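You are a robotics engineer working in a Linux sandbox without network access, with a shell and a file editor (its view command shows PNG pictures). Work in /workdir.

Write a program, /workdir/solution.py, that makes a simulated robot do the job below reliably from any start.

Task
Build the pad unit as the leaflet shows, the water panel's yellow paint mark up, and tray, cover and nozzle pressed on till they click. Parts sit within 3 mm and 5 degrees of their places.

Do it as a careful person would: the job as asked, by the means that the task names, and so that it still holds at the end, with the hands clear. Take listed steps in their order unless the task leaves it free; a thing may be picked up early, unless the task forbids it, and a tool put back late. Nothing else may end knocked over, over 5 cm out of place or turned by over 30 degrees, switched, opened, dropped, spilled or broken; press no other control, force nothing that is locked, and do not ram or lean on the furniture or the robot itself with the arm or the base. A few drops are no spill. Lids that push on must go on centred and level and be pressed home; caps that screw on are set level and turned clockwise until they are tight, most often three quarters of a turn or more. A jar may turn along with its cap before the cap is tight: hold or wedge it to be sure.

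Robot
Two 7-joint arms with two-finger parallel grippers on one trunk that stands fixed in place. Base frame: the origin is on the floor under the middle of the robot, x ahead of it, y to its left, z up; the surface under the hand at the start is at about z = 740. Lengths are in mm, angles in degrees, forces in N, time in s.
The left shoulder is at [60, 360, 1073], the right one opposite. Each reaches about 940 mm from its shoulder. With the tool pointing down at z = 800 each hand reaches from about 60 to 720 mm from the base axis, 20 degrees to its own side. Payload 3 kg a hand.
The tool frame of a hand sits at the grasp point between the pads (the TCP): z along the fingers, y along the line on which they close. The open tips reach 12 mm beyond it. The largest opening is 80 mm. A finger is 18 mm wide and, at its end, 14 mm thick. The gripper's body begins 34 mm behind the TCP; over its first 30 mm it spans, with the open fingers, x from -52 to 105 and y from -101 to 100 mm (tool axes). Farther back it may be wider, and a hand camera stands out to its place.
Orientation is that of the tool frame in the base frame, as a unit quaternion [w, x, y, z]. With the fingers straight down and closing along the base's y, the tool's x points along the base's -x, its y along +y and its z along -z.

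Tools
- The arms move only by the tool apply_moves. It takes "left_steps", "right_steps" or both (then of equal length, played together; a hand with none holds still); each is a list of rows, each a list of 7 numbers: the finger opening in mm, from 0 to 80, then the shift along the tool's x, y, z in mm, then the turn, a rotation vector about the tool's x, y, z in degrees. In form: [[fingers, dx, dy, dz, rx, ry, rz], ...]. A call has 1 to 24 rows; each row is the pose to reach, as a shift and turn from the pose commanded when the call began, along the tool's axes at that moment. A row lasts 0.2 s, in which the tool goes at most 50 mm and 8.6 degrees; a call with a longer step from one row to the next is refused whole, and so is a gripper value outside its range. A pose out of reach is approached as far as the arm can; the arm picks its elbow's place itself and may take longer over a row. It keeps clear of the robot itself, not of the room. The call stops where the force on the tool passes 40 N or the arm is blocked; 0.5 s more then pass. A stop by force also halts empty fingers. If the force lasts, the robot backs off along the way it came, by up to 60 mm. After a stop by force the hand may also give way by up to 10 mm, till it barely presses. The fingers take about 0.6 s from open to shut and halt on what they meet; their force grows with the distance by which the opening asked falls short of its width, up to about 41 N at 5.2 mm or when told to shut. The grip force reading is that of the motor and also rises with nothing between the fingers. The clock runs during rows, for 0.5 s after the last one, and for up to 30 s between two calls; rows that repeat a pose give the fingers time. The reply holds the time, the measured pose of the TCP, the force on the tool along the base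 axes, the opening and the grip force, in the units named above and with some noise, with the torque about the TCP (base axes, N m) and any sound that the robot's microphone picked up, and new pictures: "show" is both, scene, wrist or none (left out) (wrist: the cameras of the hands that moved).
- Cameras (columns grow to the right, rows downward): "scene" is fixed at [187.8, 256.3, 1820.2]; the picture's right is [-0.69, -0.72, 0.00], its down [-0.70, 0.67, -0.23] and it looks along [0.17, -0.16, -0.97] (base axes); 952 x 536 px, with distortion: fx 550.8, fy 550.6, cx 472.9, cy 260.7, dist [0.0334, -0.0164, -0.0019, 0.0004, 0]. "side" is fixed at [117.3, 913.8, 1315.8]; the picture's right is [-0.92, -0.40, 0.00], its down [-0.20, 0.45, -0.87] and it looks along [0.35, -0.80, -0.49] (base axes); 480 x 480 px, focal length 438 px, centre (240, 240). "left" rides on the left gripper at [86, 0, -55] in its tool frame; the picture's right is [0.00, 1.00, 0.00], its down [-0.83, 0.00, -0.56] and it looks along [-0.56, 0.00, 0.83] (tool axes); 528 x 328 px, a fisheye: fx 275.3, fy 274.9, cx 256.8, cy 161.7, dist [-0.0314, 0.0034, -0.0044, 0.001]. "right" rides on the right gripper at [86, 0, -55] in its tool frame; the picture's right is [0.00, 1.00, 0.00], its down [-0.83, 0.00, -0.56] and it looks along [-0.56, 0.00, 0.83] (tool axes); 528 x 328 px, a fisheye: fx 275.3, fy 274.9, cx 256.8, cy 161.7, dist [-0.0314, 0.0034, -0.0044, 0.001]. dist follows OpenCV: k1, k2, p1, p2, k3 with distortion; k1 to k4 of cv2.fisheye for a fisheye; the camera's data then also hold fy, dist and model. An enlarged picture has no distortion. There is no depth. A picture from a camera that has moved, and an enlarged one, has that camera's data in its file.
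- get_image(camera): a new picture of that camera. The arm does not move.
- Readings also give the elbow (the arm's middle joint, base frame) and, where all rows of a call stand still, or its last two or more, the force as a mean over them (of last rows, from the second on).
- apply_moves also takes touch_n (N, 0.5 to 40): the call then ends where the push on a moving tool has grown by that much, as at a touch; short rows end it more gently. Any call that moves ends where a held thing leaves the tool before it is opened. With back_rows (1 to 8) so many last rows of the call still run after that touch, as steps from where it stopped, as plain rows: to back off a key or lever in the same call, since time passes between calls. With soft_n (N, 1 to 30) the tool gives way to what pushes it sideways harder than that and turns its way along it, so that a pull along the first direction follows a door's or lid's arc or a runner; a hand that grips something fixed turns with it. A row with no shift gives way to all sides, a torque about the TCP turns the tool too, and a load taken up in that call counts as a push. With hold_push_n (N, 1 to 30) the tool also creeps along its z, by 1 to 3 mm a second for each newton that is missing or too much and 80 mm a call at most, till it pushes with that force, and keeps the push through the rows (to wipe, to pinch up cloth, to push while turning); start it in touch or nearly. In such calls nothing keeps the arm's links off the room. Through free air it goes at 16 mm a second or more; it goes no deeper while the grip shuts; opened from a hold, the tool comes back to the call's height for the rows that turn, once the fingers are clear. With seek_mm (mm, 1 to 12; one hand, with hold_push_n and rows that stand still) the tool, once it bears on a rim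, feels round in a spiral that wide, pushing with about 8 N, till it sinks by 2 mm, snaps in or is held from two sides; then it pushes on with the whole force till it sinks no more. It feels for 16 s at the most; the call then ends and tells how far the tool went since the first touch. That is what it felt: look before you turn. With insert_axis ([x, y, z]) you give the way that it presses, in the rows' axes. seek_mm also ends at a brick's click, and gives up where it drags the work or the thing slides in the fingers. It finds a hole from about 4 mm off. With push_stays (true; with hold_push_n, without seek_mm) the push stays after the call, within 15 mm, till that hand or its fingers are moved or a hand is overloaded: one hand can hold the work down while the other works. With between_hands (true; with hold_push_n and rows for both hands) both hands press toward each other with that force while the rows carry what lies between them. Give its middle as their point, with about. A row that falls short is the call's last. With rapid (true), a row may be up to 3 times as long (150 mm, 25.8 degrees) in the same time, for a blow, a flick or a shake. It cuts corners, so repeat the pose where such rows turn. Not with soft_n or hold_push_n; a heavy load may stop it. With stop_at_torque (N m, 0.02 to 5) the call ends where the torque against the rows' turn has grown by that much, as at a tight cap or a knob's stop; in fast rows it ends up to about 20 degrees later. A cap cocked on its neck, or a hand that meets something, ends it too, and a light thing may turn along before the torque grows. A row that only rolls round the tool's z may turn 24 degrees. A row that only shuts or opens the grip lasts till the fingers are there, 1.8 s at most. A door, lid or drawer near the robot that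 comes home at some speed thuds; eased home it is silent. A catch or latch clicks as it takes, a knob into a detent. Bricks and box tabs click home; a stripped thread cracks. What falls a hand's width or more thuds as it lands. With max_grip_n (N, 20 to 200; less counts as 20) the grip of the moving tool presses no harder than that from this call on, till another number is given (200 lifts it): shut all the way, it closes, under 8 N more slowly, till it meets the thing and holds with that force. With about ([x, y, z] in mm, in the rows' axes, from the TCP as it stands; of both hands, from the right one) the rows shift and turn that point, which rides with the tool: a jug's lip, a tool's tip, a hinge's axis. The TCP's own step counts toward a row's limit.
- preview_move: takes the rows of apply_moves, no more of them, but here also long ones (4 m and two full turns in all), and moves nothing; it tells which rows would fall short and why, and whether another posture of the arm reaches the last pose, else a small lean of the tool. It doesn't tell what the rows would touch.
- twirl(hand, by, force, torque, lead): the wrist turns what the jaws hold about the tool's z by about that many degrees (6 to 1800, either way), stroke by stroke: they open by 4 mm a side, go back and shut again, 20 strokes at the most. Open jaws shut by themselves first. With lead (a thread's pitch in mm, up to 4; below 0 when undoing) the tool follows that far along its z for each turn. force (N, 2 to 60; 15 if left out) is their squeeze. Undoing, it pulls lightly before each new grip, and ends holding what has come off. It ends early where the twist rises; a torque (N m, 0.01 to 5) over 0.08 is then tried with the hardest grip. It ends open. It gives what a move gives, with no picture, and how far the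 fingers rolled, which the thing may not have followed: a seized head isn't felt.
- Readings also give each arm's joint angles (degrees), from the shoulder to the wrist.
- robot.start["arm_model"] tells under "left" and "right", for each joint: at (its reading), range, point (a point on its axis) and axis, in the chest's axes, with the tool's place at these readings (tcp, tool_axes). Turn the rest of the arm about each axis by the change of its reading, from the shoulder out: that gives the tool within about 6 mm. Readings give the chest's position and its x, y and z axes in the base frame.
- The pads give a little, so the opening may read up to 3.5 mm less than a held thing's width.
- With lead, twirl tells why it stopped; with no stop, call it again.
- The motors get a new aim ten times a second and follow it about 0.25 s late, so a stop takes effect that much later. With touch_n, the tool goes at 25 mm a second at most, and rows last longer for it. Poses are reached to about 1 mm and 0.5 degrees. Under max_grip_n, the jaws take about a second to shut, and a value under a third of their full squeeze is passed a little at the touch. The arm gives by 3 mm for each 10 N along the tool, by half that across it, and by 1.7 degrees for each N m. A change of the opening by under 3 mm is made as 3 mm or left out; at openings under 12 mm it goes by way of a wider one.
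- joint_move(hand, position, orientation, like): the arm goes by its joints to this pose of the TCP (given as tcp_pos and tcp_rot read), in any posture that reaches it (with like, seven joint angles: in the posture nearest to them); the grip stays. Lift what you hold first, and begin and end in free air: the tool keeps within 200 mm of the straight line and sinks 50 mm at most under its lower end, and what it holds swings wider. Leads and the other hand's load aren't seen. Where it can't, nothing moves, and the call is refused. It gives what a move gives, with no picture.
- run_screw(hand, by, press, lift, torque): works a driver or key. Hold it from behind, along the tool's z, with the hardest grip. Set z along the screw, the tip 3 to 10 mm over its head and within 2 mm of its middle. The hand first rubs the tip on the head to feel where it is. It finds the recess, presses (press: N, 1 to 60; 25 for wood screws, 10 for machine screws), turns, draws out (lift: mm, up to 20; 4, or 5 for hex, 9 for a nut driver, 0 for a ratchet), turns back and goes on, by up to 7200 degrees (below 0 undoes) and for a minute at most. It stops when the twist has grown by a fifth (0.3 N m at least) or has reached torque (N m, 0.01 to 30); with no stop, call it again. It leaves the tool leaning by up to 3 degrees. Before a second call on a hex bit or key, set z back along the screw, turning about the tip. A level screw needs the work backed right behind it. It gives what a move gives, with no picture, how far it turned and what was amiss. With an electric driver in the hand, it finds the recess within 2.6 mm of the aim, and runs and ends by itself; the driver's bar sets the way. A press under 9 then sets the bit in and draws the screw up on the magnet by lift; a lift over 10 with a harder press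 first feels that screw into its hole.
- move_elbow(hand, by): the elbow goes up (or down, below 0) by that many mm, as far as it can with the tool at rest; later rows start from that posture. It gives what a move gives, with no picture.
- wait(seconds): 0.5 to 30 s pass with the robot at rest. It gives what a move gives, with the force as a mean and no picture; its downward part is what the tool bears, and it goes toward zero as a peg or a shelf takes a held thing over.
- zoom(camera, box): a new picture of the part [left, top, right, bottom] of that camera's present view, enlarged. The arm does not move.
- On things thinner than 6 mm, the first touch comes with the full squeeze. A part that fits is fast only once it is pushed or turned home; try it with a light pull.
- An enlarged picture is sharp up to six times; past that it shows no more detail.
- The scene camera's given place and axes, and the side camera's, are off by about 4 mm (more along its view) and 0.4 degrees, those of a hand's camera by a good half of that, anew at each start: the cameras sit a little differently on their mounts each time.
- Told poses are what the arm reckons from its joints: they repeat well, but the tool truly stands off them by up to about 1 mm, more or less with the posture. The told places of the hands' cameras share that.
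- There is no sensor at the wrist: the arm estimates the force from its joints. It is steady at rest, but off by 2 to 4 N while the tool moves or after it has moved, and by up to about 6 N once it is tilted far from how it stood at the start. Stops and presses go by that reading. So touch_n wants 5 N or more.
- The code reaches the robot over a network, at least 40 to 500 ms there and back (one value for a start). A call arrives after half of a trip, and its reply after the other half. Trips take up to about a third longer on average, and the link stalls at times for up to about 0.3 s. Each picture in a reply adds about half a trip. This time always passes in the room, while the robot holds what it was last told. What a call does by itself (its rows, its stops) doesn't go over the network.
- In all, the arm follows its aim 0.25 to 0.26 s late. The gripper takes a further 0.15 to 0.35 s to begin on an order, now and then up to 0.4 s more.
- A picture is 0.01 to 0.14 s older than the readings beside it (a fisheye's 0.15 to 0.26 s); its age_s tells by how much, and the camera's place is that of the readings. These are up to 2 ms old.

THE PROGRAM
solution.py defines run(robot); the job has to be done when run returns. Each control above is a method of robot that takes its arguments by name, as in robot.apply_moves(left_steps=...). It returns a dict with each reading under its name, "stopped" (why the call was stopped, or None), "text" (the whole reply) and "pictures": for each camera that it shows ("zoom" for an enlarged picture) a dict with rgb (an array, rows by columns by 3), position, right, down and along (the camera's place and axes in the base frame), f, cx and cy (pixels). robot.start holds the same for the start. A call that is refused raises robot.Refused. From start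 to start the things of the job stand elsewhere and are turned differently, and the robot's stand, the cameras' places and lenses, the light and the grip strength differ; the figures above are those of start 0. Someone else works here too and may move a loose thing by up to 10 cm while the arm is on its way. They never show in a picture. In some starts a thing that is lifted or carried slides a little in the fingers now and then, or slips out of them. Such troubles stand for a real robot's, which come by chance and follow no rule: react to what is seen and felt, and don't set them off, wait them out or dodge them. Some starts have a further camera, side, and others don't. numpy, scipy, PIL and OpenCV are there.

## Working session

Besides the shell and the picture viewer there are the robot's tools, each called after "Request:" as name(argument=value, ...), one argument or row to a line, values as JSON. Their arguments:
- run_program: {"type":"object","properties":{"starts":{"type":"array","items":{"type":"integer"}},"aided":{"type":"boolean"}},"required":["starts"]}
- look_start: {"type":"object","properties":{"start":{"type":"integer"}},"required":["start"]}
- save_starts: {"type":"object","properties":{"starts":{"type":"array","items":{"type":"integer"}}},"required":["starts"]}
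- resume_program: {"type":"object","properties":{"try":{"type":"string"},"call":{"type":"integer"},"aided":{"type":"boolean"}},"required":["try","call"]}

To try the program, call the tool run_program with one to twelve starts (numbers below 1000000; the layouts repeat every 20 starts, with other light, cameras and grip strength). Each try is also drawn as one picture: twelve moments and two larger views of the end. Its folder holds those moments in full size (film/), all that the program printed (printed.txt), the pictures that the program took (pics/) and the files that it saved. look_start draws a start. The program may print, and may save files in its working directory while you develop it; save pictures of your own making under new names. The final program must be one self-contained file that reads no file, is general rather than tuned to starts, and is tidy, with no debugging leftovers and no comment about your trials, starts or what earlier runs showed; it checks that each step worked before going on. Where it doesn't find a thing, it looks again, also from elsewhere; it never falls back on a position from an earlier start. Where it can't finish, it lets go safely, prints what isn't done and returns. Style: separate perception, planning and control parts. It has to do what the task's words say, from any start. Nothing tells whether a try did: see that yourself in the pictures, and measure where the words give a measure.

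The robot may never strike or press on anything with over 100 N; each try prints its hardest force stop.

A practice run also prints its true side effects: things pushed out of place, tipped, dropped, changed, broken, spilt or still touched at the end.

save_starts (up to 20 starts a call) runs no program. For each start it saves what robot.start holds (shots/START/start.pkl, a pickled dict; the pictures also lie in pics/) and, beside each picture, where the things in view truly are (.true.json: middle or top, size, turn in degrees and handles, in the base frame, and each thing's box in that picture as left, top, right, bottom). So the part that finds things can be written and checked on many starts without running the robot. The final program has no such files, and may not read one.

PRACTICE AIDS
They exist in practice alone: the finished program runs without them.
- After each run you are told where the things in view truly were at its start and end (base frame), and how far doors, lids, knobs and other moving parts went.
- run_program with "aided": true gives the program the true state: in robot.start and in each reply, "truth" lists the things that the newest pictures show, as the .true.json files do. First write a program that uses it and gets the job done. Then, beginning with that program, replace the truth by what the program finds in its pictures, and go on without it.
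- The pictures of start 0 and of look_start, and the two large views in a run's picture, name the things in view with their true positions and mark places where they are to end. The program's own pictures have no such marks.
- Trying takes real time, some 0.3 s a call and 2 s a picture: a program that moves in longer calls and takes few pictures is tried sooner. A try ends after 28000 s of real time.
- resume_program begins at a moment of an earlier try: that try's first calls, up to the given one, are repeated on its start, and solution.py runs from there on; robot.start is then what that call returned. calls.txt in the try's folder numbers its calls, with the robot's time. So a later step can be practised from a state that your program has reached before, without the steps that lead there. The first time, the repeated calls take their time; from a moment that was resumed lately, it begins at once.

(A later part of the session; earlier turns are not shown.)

View /workdir/v/m.png

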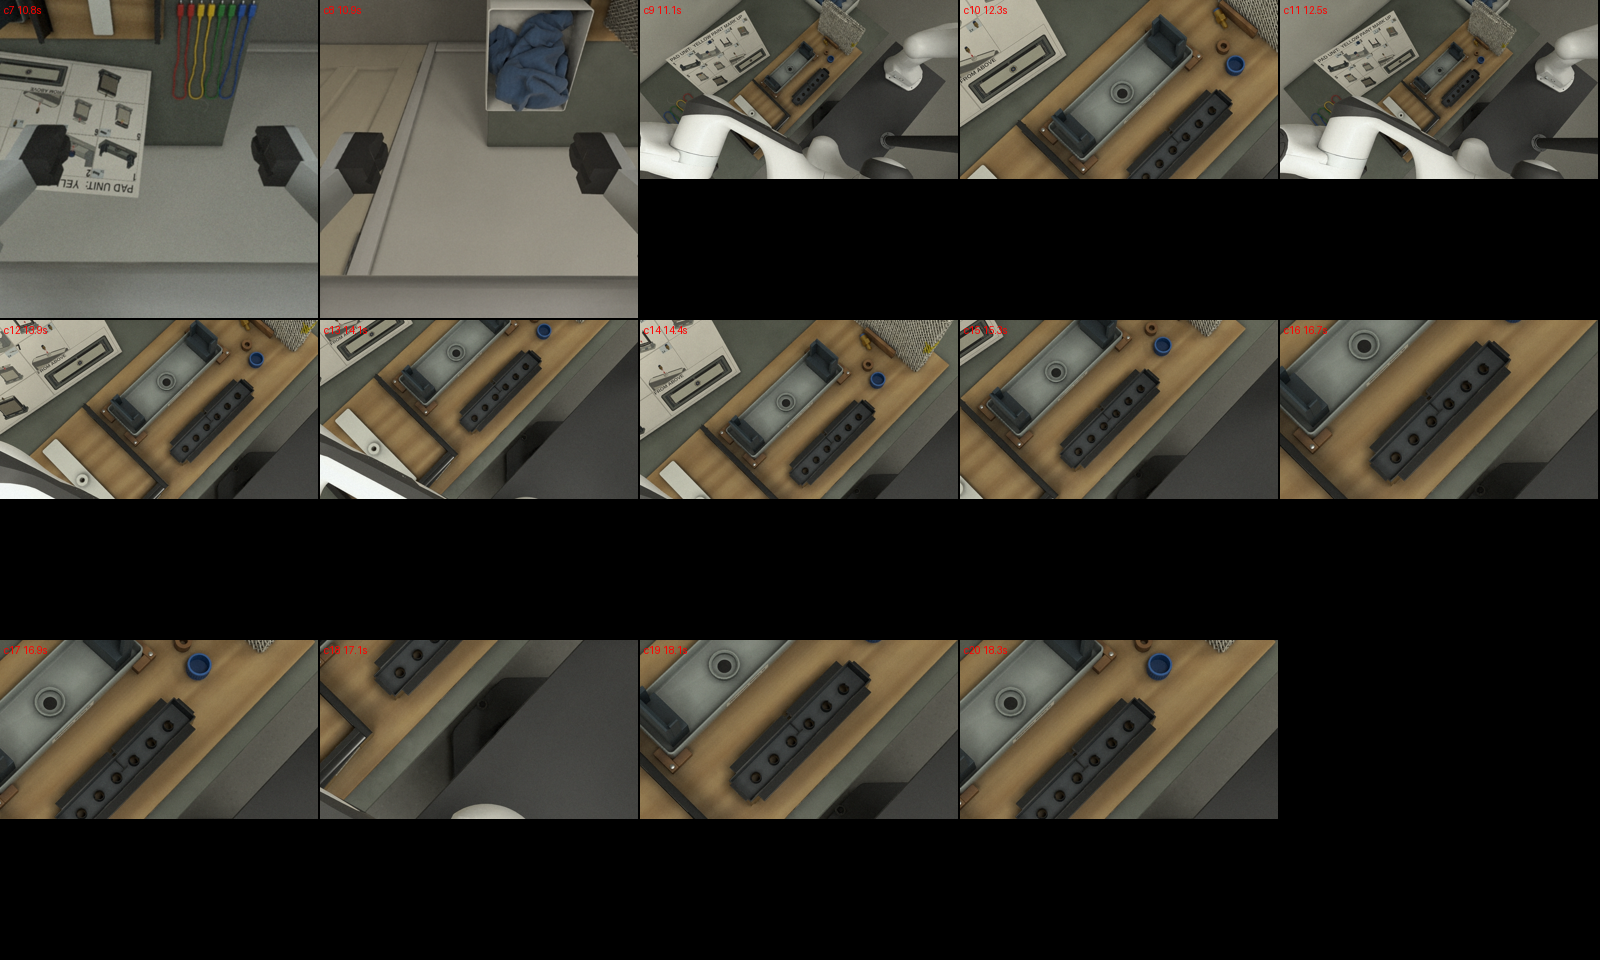

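```bash
cd /workdir && grep -v 'in view\|distinction' runs/046_start156/log.txt | head -60 | cut -c1-170; cat src/44_search.py
```

```text
  3     6 follow left 2 1.9s 41.0 want [-28 -32   0 131   0  81 -28] off 0.2
  5     9 follow right 2 3.5s 51.0 want [-28 -32   0 131   0  81 -28] off 0.3
  7    10 #0 track l pads 0.72 d0.0/0.0
  8    10 #1 track r pads 0.73 d0.0/0.0
 10    10 #2 identify s base 0.75 d4.1/0.2
 12    10 #3 identify s frame 0.30 d5.1/0.2 T-B[ -9.7 252.6  -0.4] y-90.0 t90
 13    10 #4 identify s frame 0.34 d7.5/1.8 T-B[ 88.4 251.6  -0.3] y-90.0 t90
 14    10 #5 identify s frame 0.28 d11.8/2.5 T-B[-23.4 323.4  -0.3] y-90.0 t90
 15    10 #6 identify s panel 0.60 d12.5/1.4 T-B[ 107.8 -318.2   -0.5] y-32.0 t90
 15    10 #7 identify s panel 0.61 d12.3/1.2 T-B[ 108.1 -341.7   -0.5] y-32.0 t90
 15    10    ends panel 0.102 0.102
 16    10 #8 identify s tray 0.86 d10.3/2.2 T-B[-3.9 -9.1  0.5] y-90.0 t0
 16    10 #9 identify s tray 0.86 d10.3/2.2 T-B[-3.9 -9.1  0.5] y-90.0 t0
 17    10 #10 identify s tray 0.33 d5.6/0.9 T-B[-9.5 65.   0.5] y-90.0 t0
 17    10 #11 identify s tray 0.36 d7.9/4.6 T-B[-4.2 61.   0.5] y-90.0 t0
 18    10 #12 identify s tray 0.36 d19.1/0.5 T-B[137.3 -94.1  12.5] y-90.0 t0
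 18    10 #13 identify s tray 0.30 d5.4/0.1 T-B[135.3 -79.6  12.5] y-90.0 t0
 19    10 #14 identify s tray 0.69 d8.5/0.2 T-B[-11.3  -9.8  -0.5] y-90.0 t0
 19    10 #15 identify s tray 0.69 d8.5/0.2 T-B[-11.3  -9.8  -0.5] y-90.0 t0
 20    10 #16 identify s tray 0.25 d2.9/0.8 T-B[-14.9  59.9  -0.5] y-90.0 t0
 20    10 #17 identify s tray 0.30 d4.6/0.6 T-B[-15.5  56.9  -0.5] y-90.0 t0
 21    10 #18 identify s tray 0.40 d14.2/0.4 T-B[123.7 -74.7  11.3] y-90.0 t0
 21    10 #19 identify s tray 0.34 d14.8/0.1 T-B[125.4 -82.9  11.5] y-90.0 t0
 22    10 #20 identify s tray 0.58 d4.6/1.2 T-B[130.4 -76.5   9.2] y-90.0 t0
 22    10 #21 identify s tray 0.62 d4.3/1.2 T-B[130.7 -76.4   9.2] y-90.0 t0
 23    10 #22 identify s tray 0.61 d15.2/2.3 T-B[131.4 -89.5   9.1] y-90.0 t0
 23    10 #23 identify s tray 0.57 d8.5/2.3 T-B[130.7 -79.3   9. ] y-90.0 t0
 24    10 #24 identify s tray 0.72 d10.1/6.4 T-B[-14.   46.2  -2.9] y-90.0 t0
 24    10 #25 identify s tray 0.49 d15.4/0.8 T-B[-18.3  45.3  -2.9] y-90.0 t0
 24    10    ends tray 0.097 0.097
 25    10 #26 identify s strainer 0.78 d4.8/1.5 T-B[-4.7 -4.5  0. ] y161.0 t0
 26    10 #27 identify s nozzle 0.84 d4.0/2.6 T-B[-4.9 -4.5 -0. ] y69.0 t90
 26    10 #28 identify s nozzle 0.72 d1.8/1.4 T-B[-2.9 -5.4  0. ] y69.0 t90
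 28    10 #29 track lr base 0.63 d4.2/0.2; strainer 0.60 d4.2/0.1 T-B[-1.7 -1.6 -0.5] y161.0 t0; panel 0.00 d3.5/0.2 T-B[ 110.3 -339.    -0.5] y-32.0 t90; tray 0.53 d3.2/
 29    10 plots taken [np.float64(-144.0), np.float64(0.0), np.float64(144.0), np.float64(288.0)]
 30    10 #30 follow 0.55:-2*,0.55:-6,0.56:-11 s panel 0.55 d0.1/0.1 T-B[ 110.3 -339.1   -0.5] y-32.0 t90
 30    10    ends panel 0.097 0.198
 31    10 #31 follow 0.86:5*,0.86:-2,0.86:-8 s tray 0.86 d0.2/0.1 T-B[-1.6 -6.9  0.1] y-90.0 t0
 31    10    ends tray 0.090 0.186
 32    10 #32 follow 0.78:1*,0.79:-4,0.79:-9 s strainer 0.78 d0.0/0.7 T-B[-1.8 -1.6 -0.5] y161.0 t0
 33    10 #33 follow 0.82:4*,0.82:-3,0.83:-8 s nozzle 0.82 d0.0/0.0 T-B[-1.7 -1.3 -0.6] y69.0 t90
 35    10 #34 identify s frame 0.28 d27.3/1.8 T-B[125.4 256.5  -0.4] y-90.0 t90
 35    10 views right 101 [([-6, 34, 398], -20.0, -19.0), ([22, 18, 329], -20.0, -19.0), ([27, 10, 329], -20.0, -19.0)]
 37    30 follow right 2 19.7s 87.0 want [ 59   2   0 116 -20  86 -35] off 10.9
 40    31 #35 identify r frame 0.26 d26.5/0.6 T-B[ 97.  617.8  -0.9] y-90.0 t90
 42    38 follow right 2 6.7s 76.0 want [-28 -32   0 131   0  81 -28] off 0.3
 42    38 views left 99 [([22, -18, 329], -20.0, -19.2), ([27, -10, 329], -20.0, -19.2), ([29, 0, 329], -20.0, -19.1)]
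 43    40 follow left 2 2.3s 45.0 want [ 18  -6   0 136 -12  79 -17] off 1.6
 46    45 follow left 2 3.9s 44.0 want [-28 -32   0 131   0  81 -28] off 0.4
 46    45 views right 108 [([5, 28, 329], -20.0, -19.1), ([-5, 28, 329], -20.0, -19.1), ([-6, 34, 398], -20.0, -19.1)]
 48    48 follow right 2 3.6s 66.0 want [ 38  13   0 112 -21  79 -34] off 0.3
 52    55 follow right 2 5.4s 66.0 want [-28 -32   0 131   0  81 -28] off 0.2
 52    55 views left 101 [([17, -30, 398], -20.0, -19.2), ([27, -22, 398], -20.0, -19.1), ([6, -34, 398], -20.0, -19.1)]
 53    57 follow left 2 1.9s 37.0 want [  9  -1   0 121 -24  82 -43] off 4.0
 55    58 views left 82 [([27, -10, 329], -20.0, -19.1), ([29, 0, 329], -20.0, -19.0), ([6, -34, 398], -20.0, -19.0)]
 57    63 follow left 2 5.5s 53.0 want [ 34   3   0 125   7  82  11] off 3.4
 59    64 views left 96 [([-17, -30, 398], -20.0, -19.1), ([-6, -34, 398], -20.0, -19.1), ([-21, -36, 478], -20.0, -19.1)]
 61    70 follow left 2 5.1s 73.0 want [ 43   4   0 117 -33  70 -63] off 9.6
 64    71 #36 identify l frame 0.76 d14.7/0.2 T-B[ 0.1  0.4 -0.3] y-90.0 t90
 65    71 #37 identify l cover 0.77 d5.9/0.1 T-B[0.1 0.6 0.2] y0.0 t0
# ==================================================================================================
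# Perception: searching the bench by colour and rough shape
# ==================================================================================================

CELL = 3.0
GROUND = np.stack(np.meshgrid(np.arange(150, 900, CELL), np.arange(-680, 720, CELL), 0, indexing="ij"), 3)[:, :, 0]
SOFTNESS = np.array([0.3, 0.18, 0.06, 0.3])     # of the limits of a colour
EVEN = np.array([0.58, 0.08, 0.06])             # how much the tints of the bare bench vary, shadows and all
LEAST_MATCH = 0.35
LEAST_VIEW = 0.4      # the share of a part's outline that must be in view to tell whether it is there,
WHOLE_VIEW = 0.8      # and which way up it lies


class Overview:
    """A picture of the bench, with its colours taken relative to the board's wood."""

    def __init__(self, world, picture):
        self.picture, self.view = picture, world[picture.camera]
        pixels = picture.project(self.view, GROUND + BOARD_TOP * Z)
        own, shown = picture.tints(0.75), picture.shows(pixels)
        ground = look_up(own, pixels)
        if BASE in world:
            self.off_board = world.off_board(GROUND)
            wooden = shown & (self.off_board < 1)
        else:
            self.off_board = np.zeros(shown.shape)
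            wooden = shown & (ground[..., WARM] > np.percentile(ground[..., WARM], 15) + 0.3)
        if wooden.sum() < 300:
            raise Trouble("the board is not in view")
        self.surface = GROUND + (BOARD_TOP - BOARD_THICKNESS * (self.off_board > 0))[..., None] * Z
        scale = picture.f / (self.view[2, 3] - BOARD_TOP)
        self.traits = np.dstack([own - np.median(ground[wooden], 0), picture.roughness(max(scale, 1.5))])

    def evidence(self, limits, height, known):
        """Over the ground: 1 where this colour shows at this height, -1 where another does, and 0 where
        the robot or one of the known solids is in the way."""
        inside = np.minimum(self.traits - limits[:, 0], limits[:, 1] - self.traits) / SOFTNESS
        fits = np.clip(inside + 0.5, 0, 1).prod(2).astype(np.float32)
        points, eye = GROUND + (BOARD_TOP + height) * Z, self.view[:3, 3]
        pixels = self.picture.project(self.view, points)
        sparse = points[1::3, 1::3]
        beyond = eye + (sparse - eye) * (eye[2] - BOARD_TOP) / (eye[2] - BOARD_TOP - height)
        hidden = (self.picture.screens + known).hide(eye, beyond.reshape(-1, 3)).reshape(sparse.shape[:2])
        seen = cv2.resize(1 - hidden.astype(np.float32), GROUND.shape[1::-1]) * self.picture.shows(pixels)
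        return (2 * look_up(fits, pixels)[..., 0] - 1) * seen


def stencil(body):
    """Weights that reward a colour on the body's footprint and punish it round about."""
    height = np.ptp(body.corners[:, 2])
    gap = 2 + 0.15 * min(height, 60)
    count = int((np.linalg.norm(body.corners[:, :2], axis=1).max() + gap + 15) / CELL)
    steps = np.arange(-count, count + 1) * CELL
    points = np.stack(np.meshgrid(steps, steps, -1, indexing="ij"), 3).reshape(-1, 3)
    footprint = body.hide(1e6 * Z, points, 0).reshape(len(steps), -1)
    away = ndimage.distance_transform_edt(~footprint) * CELL
    ring = (away > gap) & (away < gap + 13)
    return (footprint / footprint.sum() - 0.6 * ring / ring.sum()).astype(np.float32)


def guesses(overview, part, rest, known, count):
    """The likeliest poses of a part that lies this way up, by its colour; those on the board come first."""
    body, found, best = part.outline.body.at(rest), [], []
    top, weights = body.corners[:, 2].max(), stencil(body)
    evidence = np.mean([overview.evidence(part.outline.colour, top * share, known)
                        for share in ((0.25, 0.85) if top > 100 else (0.6,))], 0).astype(np.float32)
    period = 360 / len(part.turns) if abs(rest[2, 2]) > 0.9 else 360
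    middle = (len(weights) // 2,) * 2
    for yaw in np.linspace(0, period, int(np.ceil(period / max(130 / middle[0], 1.5))), endpoint=False):
        turned = cv2.warpAffine(weights, cv2.getRotationMatrix2D(middle, yaw, 1), weights.shape)
        match = cv2.filter2D(evidence, -1, turned, borderType=cv2.BORDER_CONSTANT) - overview.off_board / 150
        peaks = np.argwhere((match == cv2.dilate(match, np.ones((15, 15)))) & (match > LEAST_MATCH))
        found += [(match[i, j], shift(*overview.surface[i, j]) @ turn(Z, yaw) @ rest) for i, j in peaks]
    for _, T in sorted(found, key=lambda one: -one[0]):
        if not any(alike(part, either, other, 25, 35) for other in best for either in either_way(part, T)):
            best.append(T)
            DEV.setdefault('match', []).append(round(float(_), 2))  #D
        if len(best) == count:
            break
    return best


def share_in_view(world, picture, part):
    """How much of a part's outline is in a picture and not hidden by other things."""
    view, alone = world[picture.camera], World()
    alone.place(part, world[part], spread(0, 0))
    shown, whole = (visible_pieces(scene, part, view[:3, 3], screens)[0][:, 0]
                    for scene, screens in ((world, picture.screens), (alone, Solids())))
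    return picture.shows(picture.project(view, shown)).sum() / len(whole)


def is_bare(world, picture, plot):
    """Tells whether a picture shows nothing but even bench on a plot."""
    view, corners = world[picture.camera], plot.corners
    points = np.stack(np.meshgrid(*np.linspace(corners.min(0), corners.max(0), 50).T[:2], -BOARD_THICKNESS), 3)
    points = apply(world.board, points.reshape(-1, 3))
    pixels = picture.project(view, points)
    seen = picture.shows(pixels) & ~(picture.screens + world.solids().grown(8)).hide(view[:3, 3], points)
    if seen.mean() < 0.75:
        return False
    low, high = np.percentile(look_up(picture.tints(1.5), pixels[seen]), (0.5, 99.5), axis=0)
    return bool((high - low < EVEN).all())


def either_way(part, T):
    """The pose, and for a part whose ends differ by little, the same end for end."""
    return [T, T @ part.outline.reversal] if part.outline.token else [T]


def other_rests(world, part):
    """The other ways up in which a long part might lie at the same spot."""
    T = world[part]
    spot = pose((*apply(T, part.solids.middle[:3, 3])[:2], world.board[2, 3])) @ axes(Z, T[:3, 1])
    poses = [spot @ turn(Z, angle) @ rest
             for rest in part.rests for angle in ((0,) if abs(rest[2, 2]) > 0.9 else (0, 180))]
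    return [other for other in poses if angle_between(other[:3, 2], T[:3, 2]) > 20]


def distinction(world, picture, part, T):
    """How clearly the picture shows the token of a part at this pose; NaN if that place is not in view."""
    if not part.outline.token:
        return 0.0
    lines, tint = part.outline.token
    view, points = world[picture.camera], apply(T, lines)
    pixels = picture.project(view, points)
    if not picture.shows(pixels).all() or picture.screens.hide(view[:3, 3], points.reshape(-1, 3)).any():
        return np.nan
    return look_up(picture.tints(1.5), pixels)[..., tint].std(1).max()
```

```bash
cd /workdir && grep -v 'in view\|distinction\|views \| follow left\| follow right' runs/046_start153/log.txt | sed -n '/plan strainer/,/FINAL/p' | cut -c1-230
```

```text
 33     8 plan strainer ('left', '7.6', array([  0.,   0.,  24.,  97., 139., -10.]), 54, array([ 67.,  31.,   0., 114.,   3.,  24.,  -8.]), array([485., -17., 758.]))
 38    35 #35 follow 0.74:-8*,0.76:-9,0.74:-14 l strainer 0.74 d1.7/0.6 T-B[3.6 0.7 0.2] y105.0 t0
 38    35 moved by 1.7
 43    43 #36 follow 0.51:-8,0.61:-10*,0.71:-16 l strainer 0.61 d1.0/0.2 T-B[2.7 0.3 0.3] y105.0 t0
 43    43 moved by 1.0
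 45    48 grip left strainer 36.5 43.0 [ 1.3  3.  -0.5]
 49    53 #37 follow 0.61:-5*,0.66:-11,0.64:-19 l strainer 0.61 d0.5/0.3 T-B[ 1.  -0.8  1.3] y104.0 t0
 53    58 #38 follow 0.00:-3,0.44:-12*,0.79:-22 l strainer 0.44 d0.7/0.9 T-B[ 1.4 -0.7 -0.8] y137.0 t2; base 0.53 d0.8/0.1 T-B[ 4.8  1.2 -0.4] y-90.0 t0
 55    58 #39 follow 0.61:-10*,0.62:-17,0.72:-23 lr strainer 0.61 d1.2/0.6 T-B[ 2.5 -0.9 -1.1] y137.0 t2; base 0.49 d1.5/0.0 T-B[ 5.2  2.6 -0.4] y-90.0 t0
 55    58   > strainer off [ 1.4  0.7 44.7 -0.3  0.5  0. ] doubt [0.32 0.38 0.24] ('slid', array([ 0.7, -0.4, -1.8,  0.5,  0.1, -0.2]))
 59    63 #40 follow 0.56:-10*,0.59:-16,0.70:-21 lr strainer 0.56 d0.4/1.2 T-B[ 3.1 -0.5 -0.1] y137.0 t2; base 0.50 d0.3/0.0 T-B[ 5.   2.8 -0.5] y-90.0 t0
 59    63   > strainer off [-0.   0.5 13.6  1.3  0.3 -0. ] doubt [0.28 0.36 0.22] ('slid', array([ 0.6, -0.6, -2.2,  0.1,  1.2, -0.1]))
 63    67 #41 follow 0.59:-1*,0.59:-8,0.60:-15 lr strainer 0.59 d0.3/0.5 T-B[ 2.9 -1.3 -0.2] y137.0 t1; base 0.52 d0.4/0.0 T-B[ 5.1  3.1 -0.5] y-90.0 t0
 63    67   > strainer off [ 0.3  0.3 13.7  0.6  0.3 -0.1] doubt [0.26 0.35 0.2 ] ('slid', array([ 0.6, -0.7, -2.2,  0.1,  1.6, -0.1]))
 64    70 down [ 0.5 -0.2  8.9] False [2.3 0.8 1.2]
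 67    71 #42 follow 0.64:-9*,0.65:-16,0.69:-25 lr strainer 0.64 d0.2/0.3 T-B[ 3.2 -0.6 -0.5] y137.0 t1; base 0.46 d0.1/0.0 T-B[ 5.2  3.1 -0.5] y-90.0 t0
 67    71   > strainer off [0.3 0.5 9.  0.2 0.2 0.1] doubt [0.27 0.37 0.23] ('slid', array([ 0.5, -0.7, -2.3, -0. ,  2. , -0.2]))
 67    71 TROUBLE the strainer has not gone down to its seat
 70    76 #43 follow 0.44:1*,0.64:-7,0.70:-11 l strainer 0.44 d0.3/0.1 T-B[ 3.2 -1.2 -0.1] y137.0 t1; base 0.60 d1.0/0.0 T-B[ 5.5  2.1 -0.5] y-90.0 t0
 72    76 #44 follow 0.55:-1*,0.56:-9,0.77:-18 lr strainer 0.55 d0.2/0.2 T-B[ 3.2 -1.3  0.1] y137.0 t1; base 0.51 d1.2/0.0 T-B[ 5.5  1.  -0.6] y-90.0 t0
 72    76   > strainer off [-1.  -1.4 43.4  0.4  0.5  0. ] doubt [0.25 0.32 0.2 ] ('slid', array([ 0.6, -0.6, -2.4,  0.1,  2.1, -0.3]))
 76    81 #45 follow 0.69:2*,0.69:-6,0.70:-13 lr strainer 0.69 d0.1/0.1 T-B[ 2.9 -1.4 -0. ] y137.0 t1; base 0.59 d0.4/0.0 T-B[ 5.1  0.8 -0.5] y-90.0 t0
 76    81   > strainer off [-0.5  0.6 14.5  0.1  0.1  0.2] doubt [0.24 0.29 0.2 ] ('slid', array([ 0.6, -0.7, -2.4,  0.1,  2.1, -0.3]))
 77    85 down [ 0.7 -0.3  6.9] False [3.9 2.1 0.7]
 80    86 #46 follow 0.69:1*,0.68:-7,0.68:-13 lr strainer 0.69 d0.4/0.3 T-B[ 3.4 -1.3  0.6] y137.0 t1; base 0.60 d0.7/0.0 T-B[ 5.3  0.1 -0.6] y-90.0 t0
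 80    86   > strainer off [0.  0.3 6.9 0.1 0.2 0.2] doubt [0.26 0.33 0.22] ('slid', array([ 0.9, -0.7, -2.4,  0.1,  2.4, -0.3]))
 80    86 TROUBLE the strainer has not gone down to its seat
 83    90 #47 follow 0.00:10,0.51:1*,0.70:-5 l strainer 0.51 d1.1/1.6 T-B[ 1.6 -0.9  0.1] y137.0 t1; base 0.77 d0.4/0.0 T-B[ 5.5  0.4 -0.6] y-90.0 t0
 85    90 #48 follow 0.56:-4*,0.53:-9,0.53:-15 lr strainer 0.56 d1.1/0.3 T-B[ 2.4 -1.5 -0.3] y137.0 t1; base 0.56 d0.3/0.1 T-B[ 5.6  0.1 -0.6] y-90.0 t0
 85    90   > strainer off [-0.3 -0.1 43.7  1.5  1.1  0.2] doubt [0.27 0.34 0.19] ('slid', array([-0.1, -0.6, -2.9,  0.5,  4. , -0.5]))
 89    96 #49 follow 0.69:0*,0.81:-8,0.81:-15 lr strainer 0.69 d0.5/0.2 T-B[ 3.  -1.3  0. ] y137.0 t3; base 0.58 d0.5/0.1 T-B[ 5.4 -0.4 -0.6] y-90.0 t0
 89    96   > strainer off [-0.5  0.2 13.4 -0.3 -0.  -0.1] doubt [0.26 0.33 0.2 ] ('slid', array([ 0.3, -0.6, -2.8,  0.6,  3.9, -0.5]))
 90   100 down [0.8 0.3 5.6] False [ 2.2  2.3 -0.7]
 93   101 #50 follow 0.76:3*,0.78:-4,0.66:-11 lr strainer 0.76 d0.3/0.3 T-B[ 3.3 -1.2 -0.2] y137.0 t2; base 0.62 d0.7/0.0 T-B[ 5.1 -0.3 -0.6] y-90.0 t0
 93   101   > strainer off [ 1.1  0.1  5.6 -0.1  0.1 -0.2] doubt [0.28 0.33 0.22] ('slid', array([ 0.5, -0.7, -2.8,  0.8,  4.1, -0.4]))
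 99   107 #51 follow 0.00:-1,0.53:-19*,0.48:-21 lrs strainer 0.53 d2.2/0.8 T-B[ 6.1 -0.2 -4.5] y137.0 t0; base 0.60 d0.4/0.0 T-B[ 5.4  0.  -0.6] y-90.0 t0
 99   107   > FINAL False strainer off [ 0.2  0.1  3.9  0.6  0.4 -0.3] doubt [0.24 0.31 0.28]
```

```bash
cd /workdir && sed -n 1,32p src/29_shapes.py; grep -n -A12 'def panel_outline' src/29_shapes.py; grep -h '> strainer off\|down \[' runs/038_start*/log.txt runs/043_start*/log.txt | head -0; for r in runs/038_start* runs/043_start* runs/035_start*; do grep -m1 ' down \[' $r/log.txt | cut -c10-80 | tr '\n' ' '; grep -m1 'FINAL.*strainer' $r/log.txt | cut -c25-80; done
```

```text
LIGHT, WARM = 0, 1
BLACK = colour((-9, -0.25), (-0.85, -0.2))


def board_outline():
    return Outline(box(*BOARD_SIZE, (-1, 0)), [], colour=colour(warm=0.22))


def pads_outline(opening):
    corners = np.array([(7.2, 0, 10.6), (7.4, 9.8, 10.6), (9.55, 8.8, -4.7), (-7.7, 7.65, -6.1), (-9.1, -0.15, -5.2)])
    corners[:, 1] += opening / 2
    edges = mirrored([straight(a, b, 5) for a, b in zip(corners, corners[1:])], Y)
    return Outline(box((-7, 5), (opening / 2, opening / 2 + 7), (-3, 10)).mirrored(Y), edges)


def base_outline():
    post = (box(36, (110, 145.3), (5, 45)) + box(36, (137, 145.3), (45, 101))
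            + box((29.7, 36), (122, 145.3), (45, 101)).mirrored(X)
            + box(36, (142, 145.3), (101, 105)) + box((33.5, 36), (122, 145.3), (101, 105)).mirrored(X))
    pan = box(49, 157, (0, 6)) + box((47.2, 50), 156, (0, 35)).mirrored(X) + box(46, (157.2, 160), (0, 35)).mirrored(Y)
    along = (chain((35.9, 145.4, 35), (35.9, 145.4, 104.6), (35.8, 122, 104.6), (35.8, 122, 45.2), (35.7, 110, 45.2),
                   (35.7, 110, 6))
             + chain((29.7, 137, 45), (29.7, 122, 45), (29.7, 122, 100.5), (29.7, 137, 100.5), (29.7, 137, 45))
             + [straight((x, 0, z), (x, 148, z)) for x, z in ((49.7, 35.1), (47.2, 35), (50, 2.2))])
    across = [straight((-x, y, z), (x, y, z)) for x, y, z in (
        (36, 145.4, 104.7), (29.7, 137.1, 99.8), (29.7, 137.3, 45.3), (36, 110, 45), (36, 110, 6), (38, 159.8, 35))]
    drain = [circle(23.7, 15), circle(19.7, 13.8), circle(10.8, 6)]
    return Outline(pan + post.mirrored(Y), mirrored(along, X, Y) + mirrored(across, Y) + drain)


def strainer_outline():
    rings = [circle(18.8, 23.4), circle(15.6, 23.8), circle(18.1, 0.4)]
57:def panel_outline():
58-    x, y, z = 20.5, 126.5, 123
59-    edges = (mirrored([straight((x, y, -z), (x, y, z), 36)], X, Y)
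60-             + mirrored([straight((x, -y, z), (x, y, z), 36)], X, Z)
61-             + mirrored([straight((-x, y, z), (x, y, z), 45)], Y, Z))
62-    return Outline(box(x, y, z), edges, (), colour(warm=(-0.6, -0.18), rough=(0.45, 9)), ragged=True,
63-                   token=([straight((side, -45, z - 5), (side, 45, z - 5), 99)[0] for side in (-x, 0, x)], WARM),
64-                   reversal=turn(Y, 180), reversible=True)
65-
66-
67-def tray_outline():
68-    tubes = np.arange(-2.5, 3) * 37.7
69-    body = (box((20.5, 22), 126.6, (-38.5, 0)).mirrored(X) + box((20.5, 22), 120.3, (-50, -38)).mirrored(X)
 down [ 0.4 -0.4 -0.5] False [-0.5 -0.5 -0.4] e strainer off [-0.8  0.6 -0.1  0.1 -0.   0.2] doubt [0.
 down [ 0.9 -0.7  0. ] False [ 0.8 -1.8  1.9] e strainer off [ 0.6  0.2 -0.5 -0.6 -0.1 -0.1] doubt [0.
 down [ 0.2 -0.1  0.9] False [ 0.1 -0.1 -0.2] e strainer off [ 0.1  0.4  0.1  0.1 -0.2  0.1] doubt [0.
 down [-0.7 -0.   0.7] False [1.3 0.2 2.8] e strainer off [ 0.4  0.2  0.2 -0.3 -0.2 -0. ] doubt [0.
 down [-0.3 -0.5 -0.3] False [1.1 0.4 1.9] e strainer off [ 0.  -0.   0.1 -0.1  0.1 -0.1] doubt [0.
 down [ 0.4  0.2 -0. ] False [0.2 0.8 0.2] e strainer off [ 0.4 -0.1 -0.1 -0.   0.4 -0.3] doubt [0.
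 down [ 0.2 -0.3  0.3] False [-0.9  0.   0.3] e strainer off [ 0.3 -0.5 -0.   0.1  0.1 -0.1] doubt [0.
 down [-0.1 -0.3  0.4] False [ 1.4 -1.5  1.6] e strainer off [-0.3  0.7  0.   0.4 -0.2  0.1] doubt [0.
 down [ 0.1 -0.5  0.4] False [ 0.8  0.5 -0.3] e strainer off [-0.1 -0.1 -0.   0.2  0.1 -0.2] doubt [0.
 down [ 0.3 -1.3 -0.3] False [ 1.2 -0.4  0. ] e strainer off [ 0.3  0.4  0.  -0.3  0.  -0.1] doubt [0.
 down [-0.1 -0.8  0.2] False [ 2.5 -0.8  3.2] e strainer off [-0.1  0.4  0.3  0.2 -0.  -0.1] doubt [0.
 down [ 0.7 -0.7 -0.3] False [ 0.5 -0.2  1.2] e strainer off [-0.3  0.2 -0.2  0.2  0.1  0.3] doubt [0.
 down [ 0.8  0.3 -0.1] False [-0.5 -0.2 -0.5] e strainer off [ 0.   0.7 -0.4  0.  -0.2 -0. ] doubt [0.
 down [-0.5 -0.2 -0.2] False [-1.1  0.4  2.2] e strainer off [ 0.2  0.3 -0.2  0.4  0.4  0.1] doubt [0.
 down [-0.2  0.2  0. ] False [-1.5  0.3 -0.7] e strainer off [ 0.1  0.1 -0.1 -0.3 -0.   0. ] doubt [0.
 down [ 0.4 -1.1 -0.5] False [ 0.2 -0.9  0.9] e strainer off [-0.2  0.4 -0.  -0.5 -0.4 -0.2] doubt [0.
 down [-0.1 -1.3 -0.3] False [ 0.6  0.5 -0.3] e strainer off [-0.5 -0.3 -0.1  0.1  0.3  0. ] doubt [0.
 down [ 0.1 -0.7  0.1] False [-0.6 -0.1  1. ] e strainer off [ 0.1 -0.2 -0.1 -0.1  0.1 -0.1] doubt [0.
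 down [ 0.6 -0.7 -0.5] False [-1.  -0.1 -1.1] e strainer off [ 0.6 -0.4 -0.7 -0.3  0.1  0. ] doubt [0.
 down [ 0.4 -0.1  0.2] False [ 0.6 -2.6  0.7] e strainer off [ 0.4  0.3  0.1  0.2  0.  -0.4] doubt [0.
 down [ 0.1 -1.2 -0.3] False [ 0.5  0.7 -0.6] e strainer off [-0.2  0.2 -0.  -0.3  0.1  0.2] doubt [0.
 down [0.3 0.1 0.1] False [-0.2 -0.8  0.7] e strainer off [0.4 0.4 0.5 0.1 0.2 0.3] doubt [0.19 0.2
 down [ 0.3 -0.7  0.2] False [ 1.3  0.5 -1.1] e strainer off [ 0.3  0.4  0.1 -0.1  0.  -0.2] doubt [0.
 down [-0.2  0.1 -0.1] False [ 1.2 -1.   1. ] e strainer off [ 0.1 -0.3  0.  -0.2  0.  -0. ] doubt [0.
 down [ 0.5 -0.3  0.1] False [0.9 1.1 1.5] e strainer off [ 0.6 -0.2 -0.  -0.   0.2  0. ] doubt [0.
 down [ 0.3 -1.1 -0.3] False [ 0.  -2.5 -0.3] e strainer off [-0.5  0.3  0.1 -0.   0.3 -0. ] doubt [0.
 down [-0.1 -0.5 -0.3] False [ 1.  -2.4  0.6] e strainer off [ 0.3 -0.1 -0.3 -0.   0.  -0.2] doubt [0.
 down [ 0.9 -0.5 -0.6] False [-1.5 -1.4  1.7] e strainer off [ 0.2  0.4 -0.7 -0.1  0.1  0.1] doubt [0.
 down [-0.1 -1.  -0.4] False [0.  1.1 0.5] e strainer off [ 0.  -0.4 -1.9  1.2  0.1  0.2] doubt [0.
 down [ 0.7 -0.4 -0.1] False [1.4 0.9 1.8] e strainer off [ 0.1  0.4 -0.3  0.  -0.1  0.2] doubt [0.
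```

```bash
cd /workdir; wc -l src/*.py; ls runs | tail -5; ls runs/046_start153 runs/046_start156 | head -40
```

```text
    33 src/00_head.py
   168 src/10_geometry.py
   107 src/25_robot.py
    69 src/28_outline.py
   104 src/29_shapes.py
   185 src/30_kit.py
   171 src/38_world.py
   324 src/42_fit.py
   130 src/44_search.py
   259 src/46_eyes.py
   336 src/50_planning.py
   204 src/60_control.py
   517 src/70_job.py
  2607 total
045_start154
045_start155
045_start156
046_start153
046_start156
runs/046_start153:
calls.txt
dev.pkl
film
film.png
log.txt
pics
printed.txt
solution.py

runs/046_start156:
calls.txt
dev.pkl
film
film.png
log.txt
pics
printed.txt
solution.py
```

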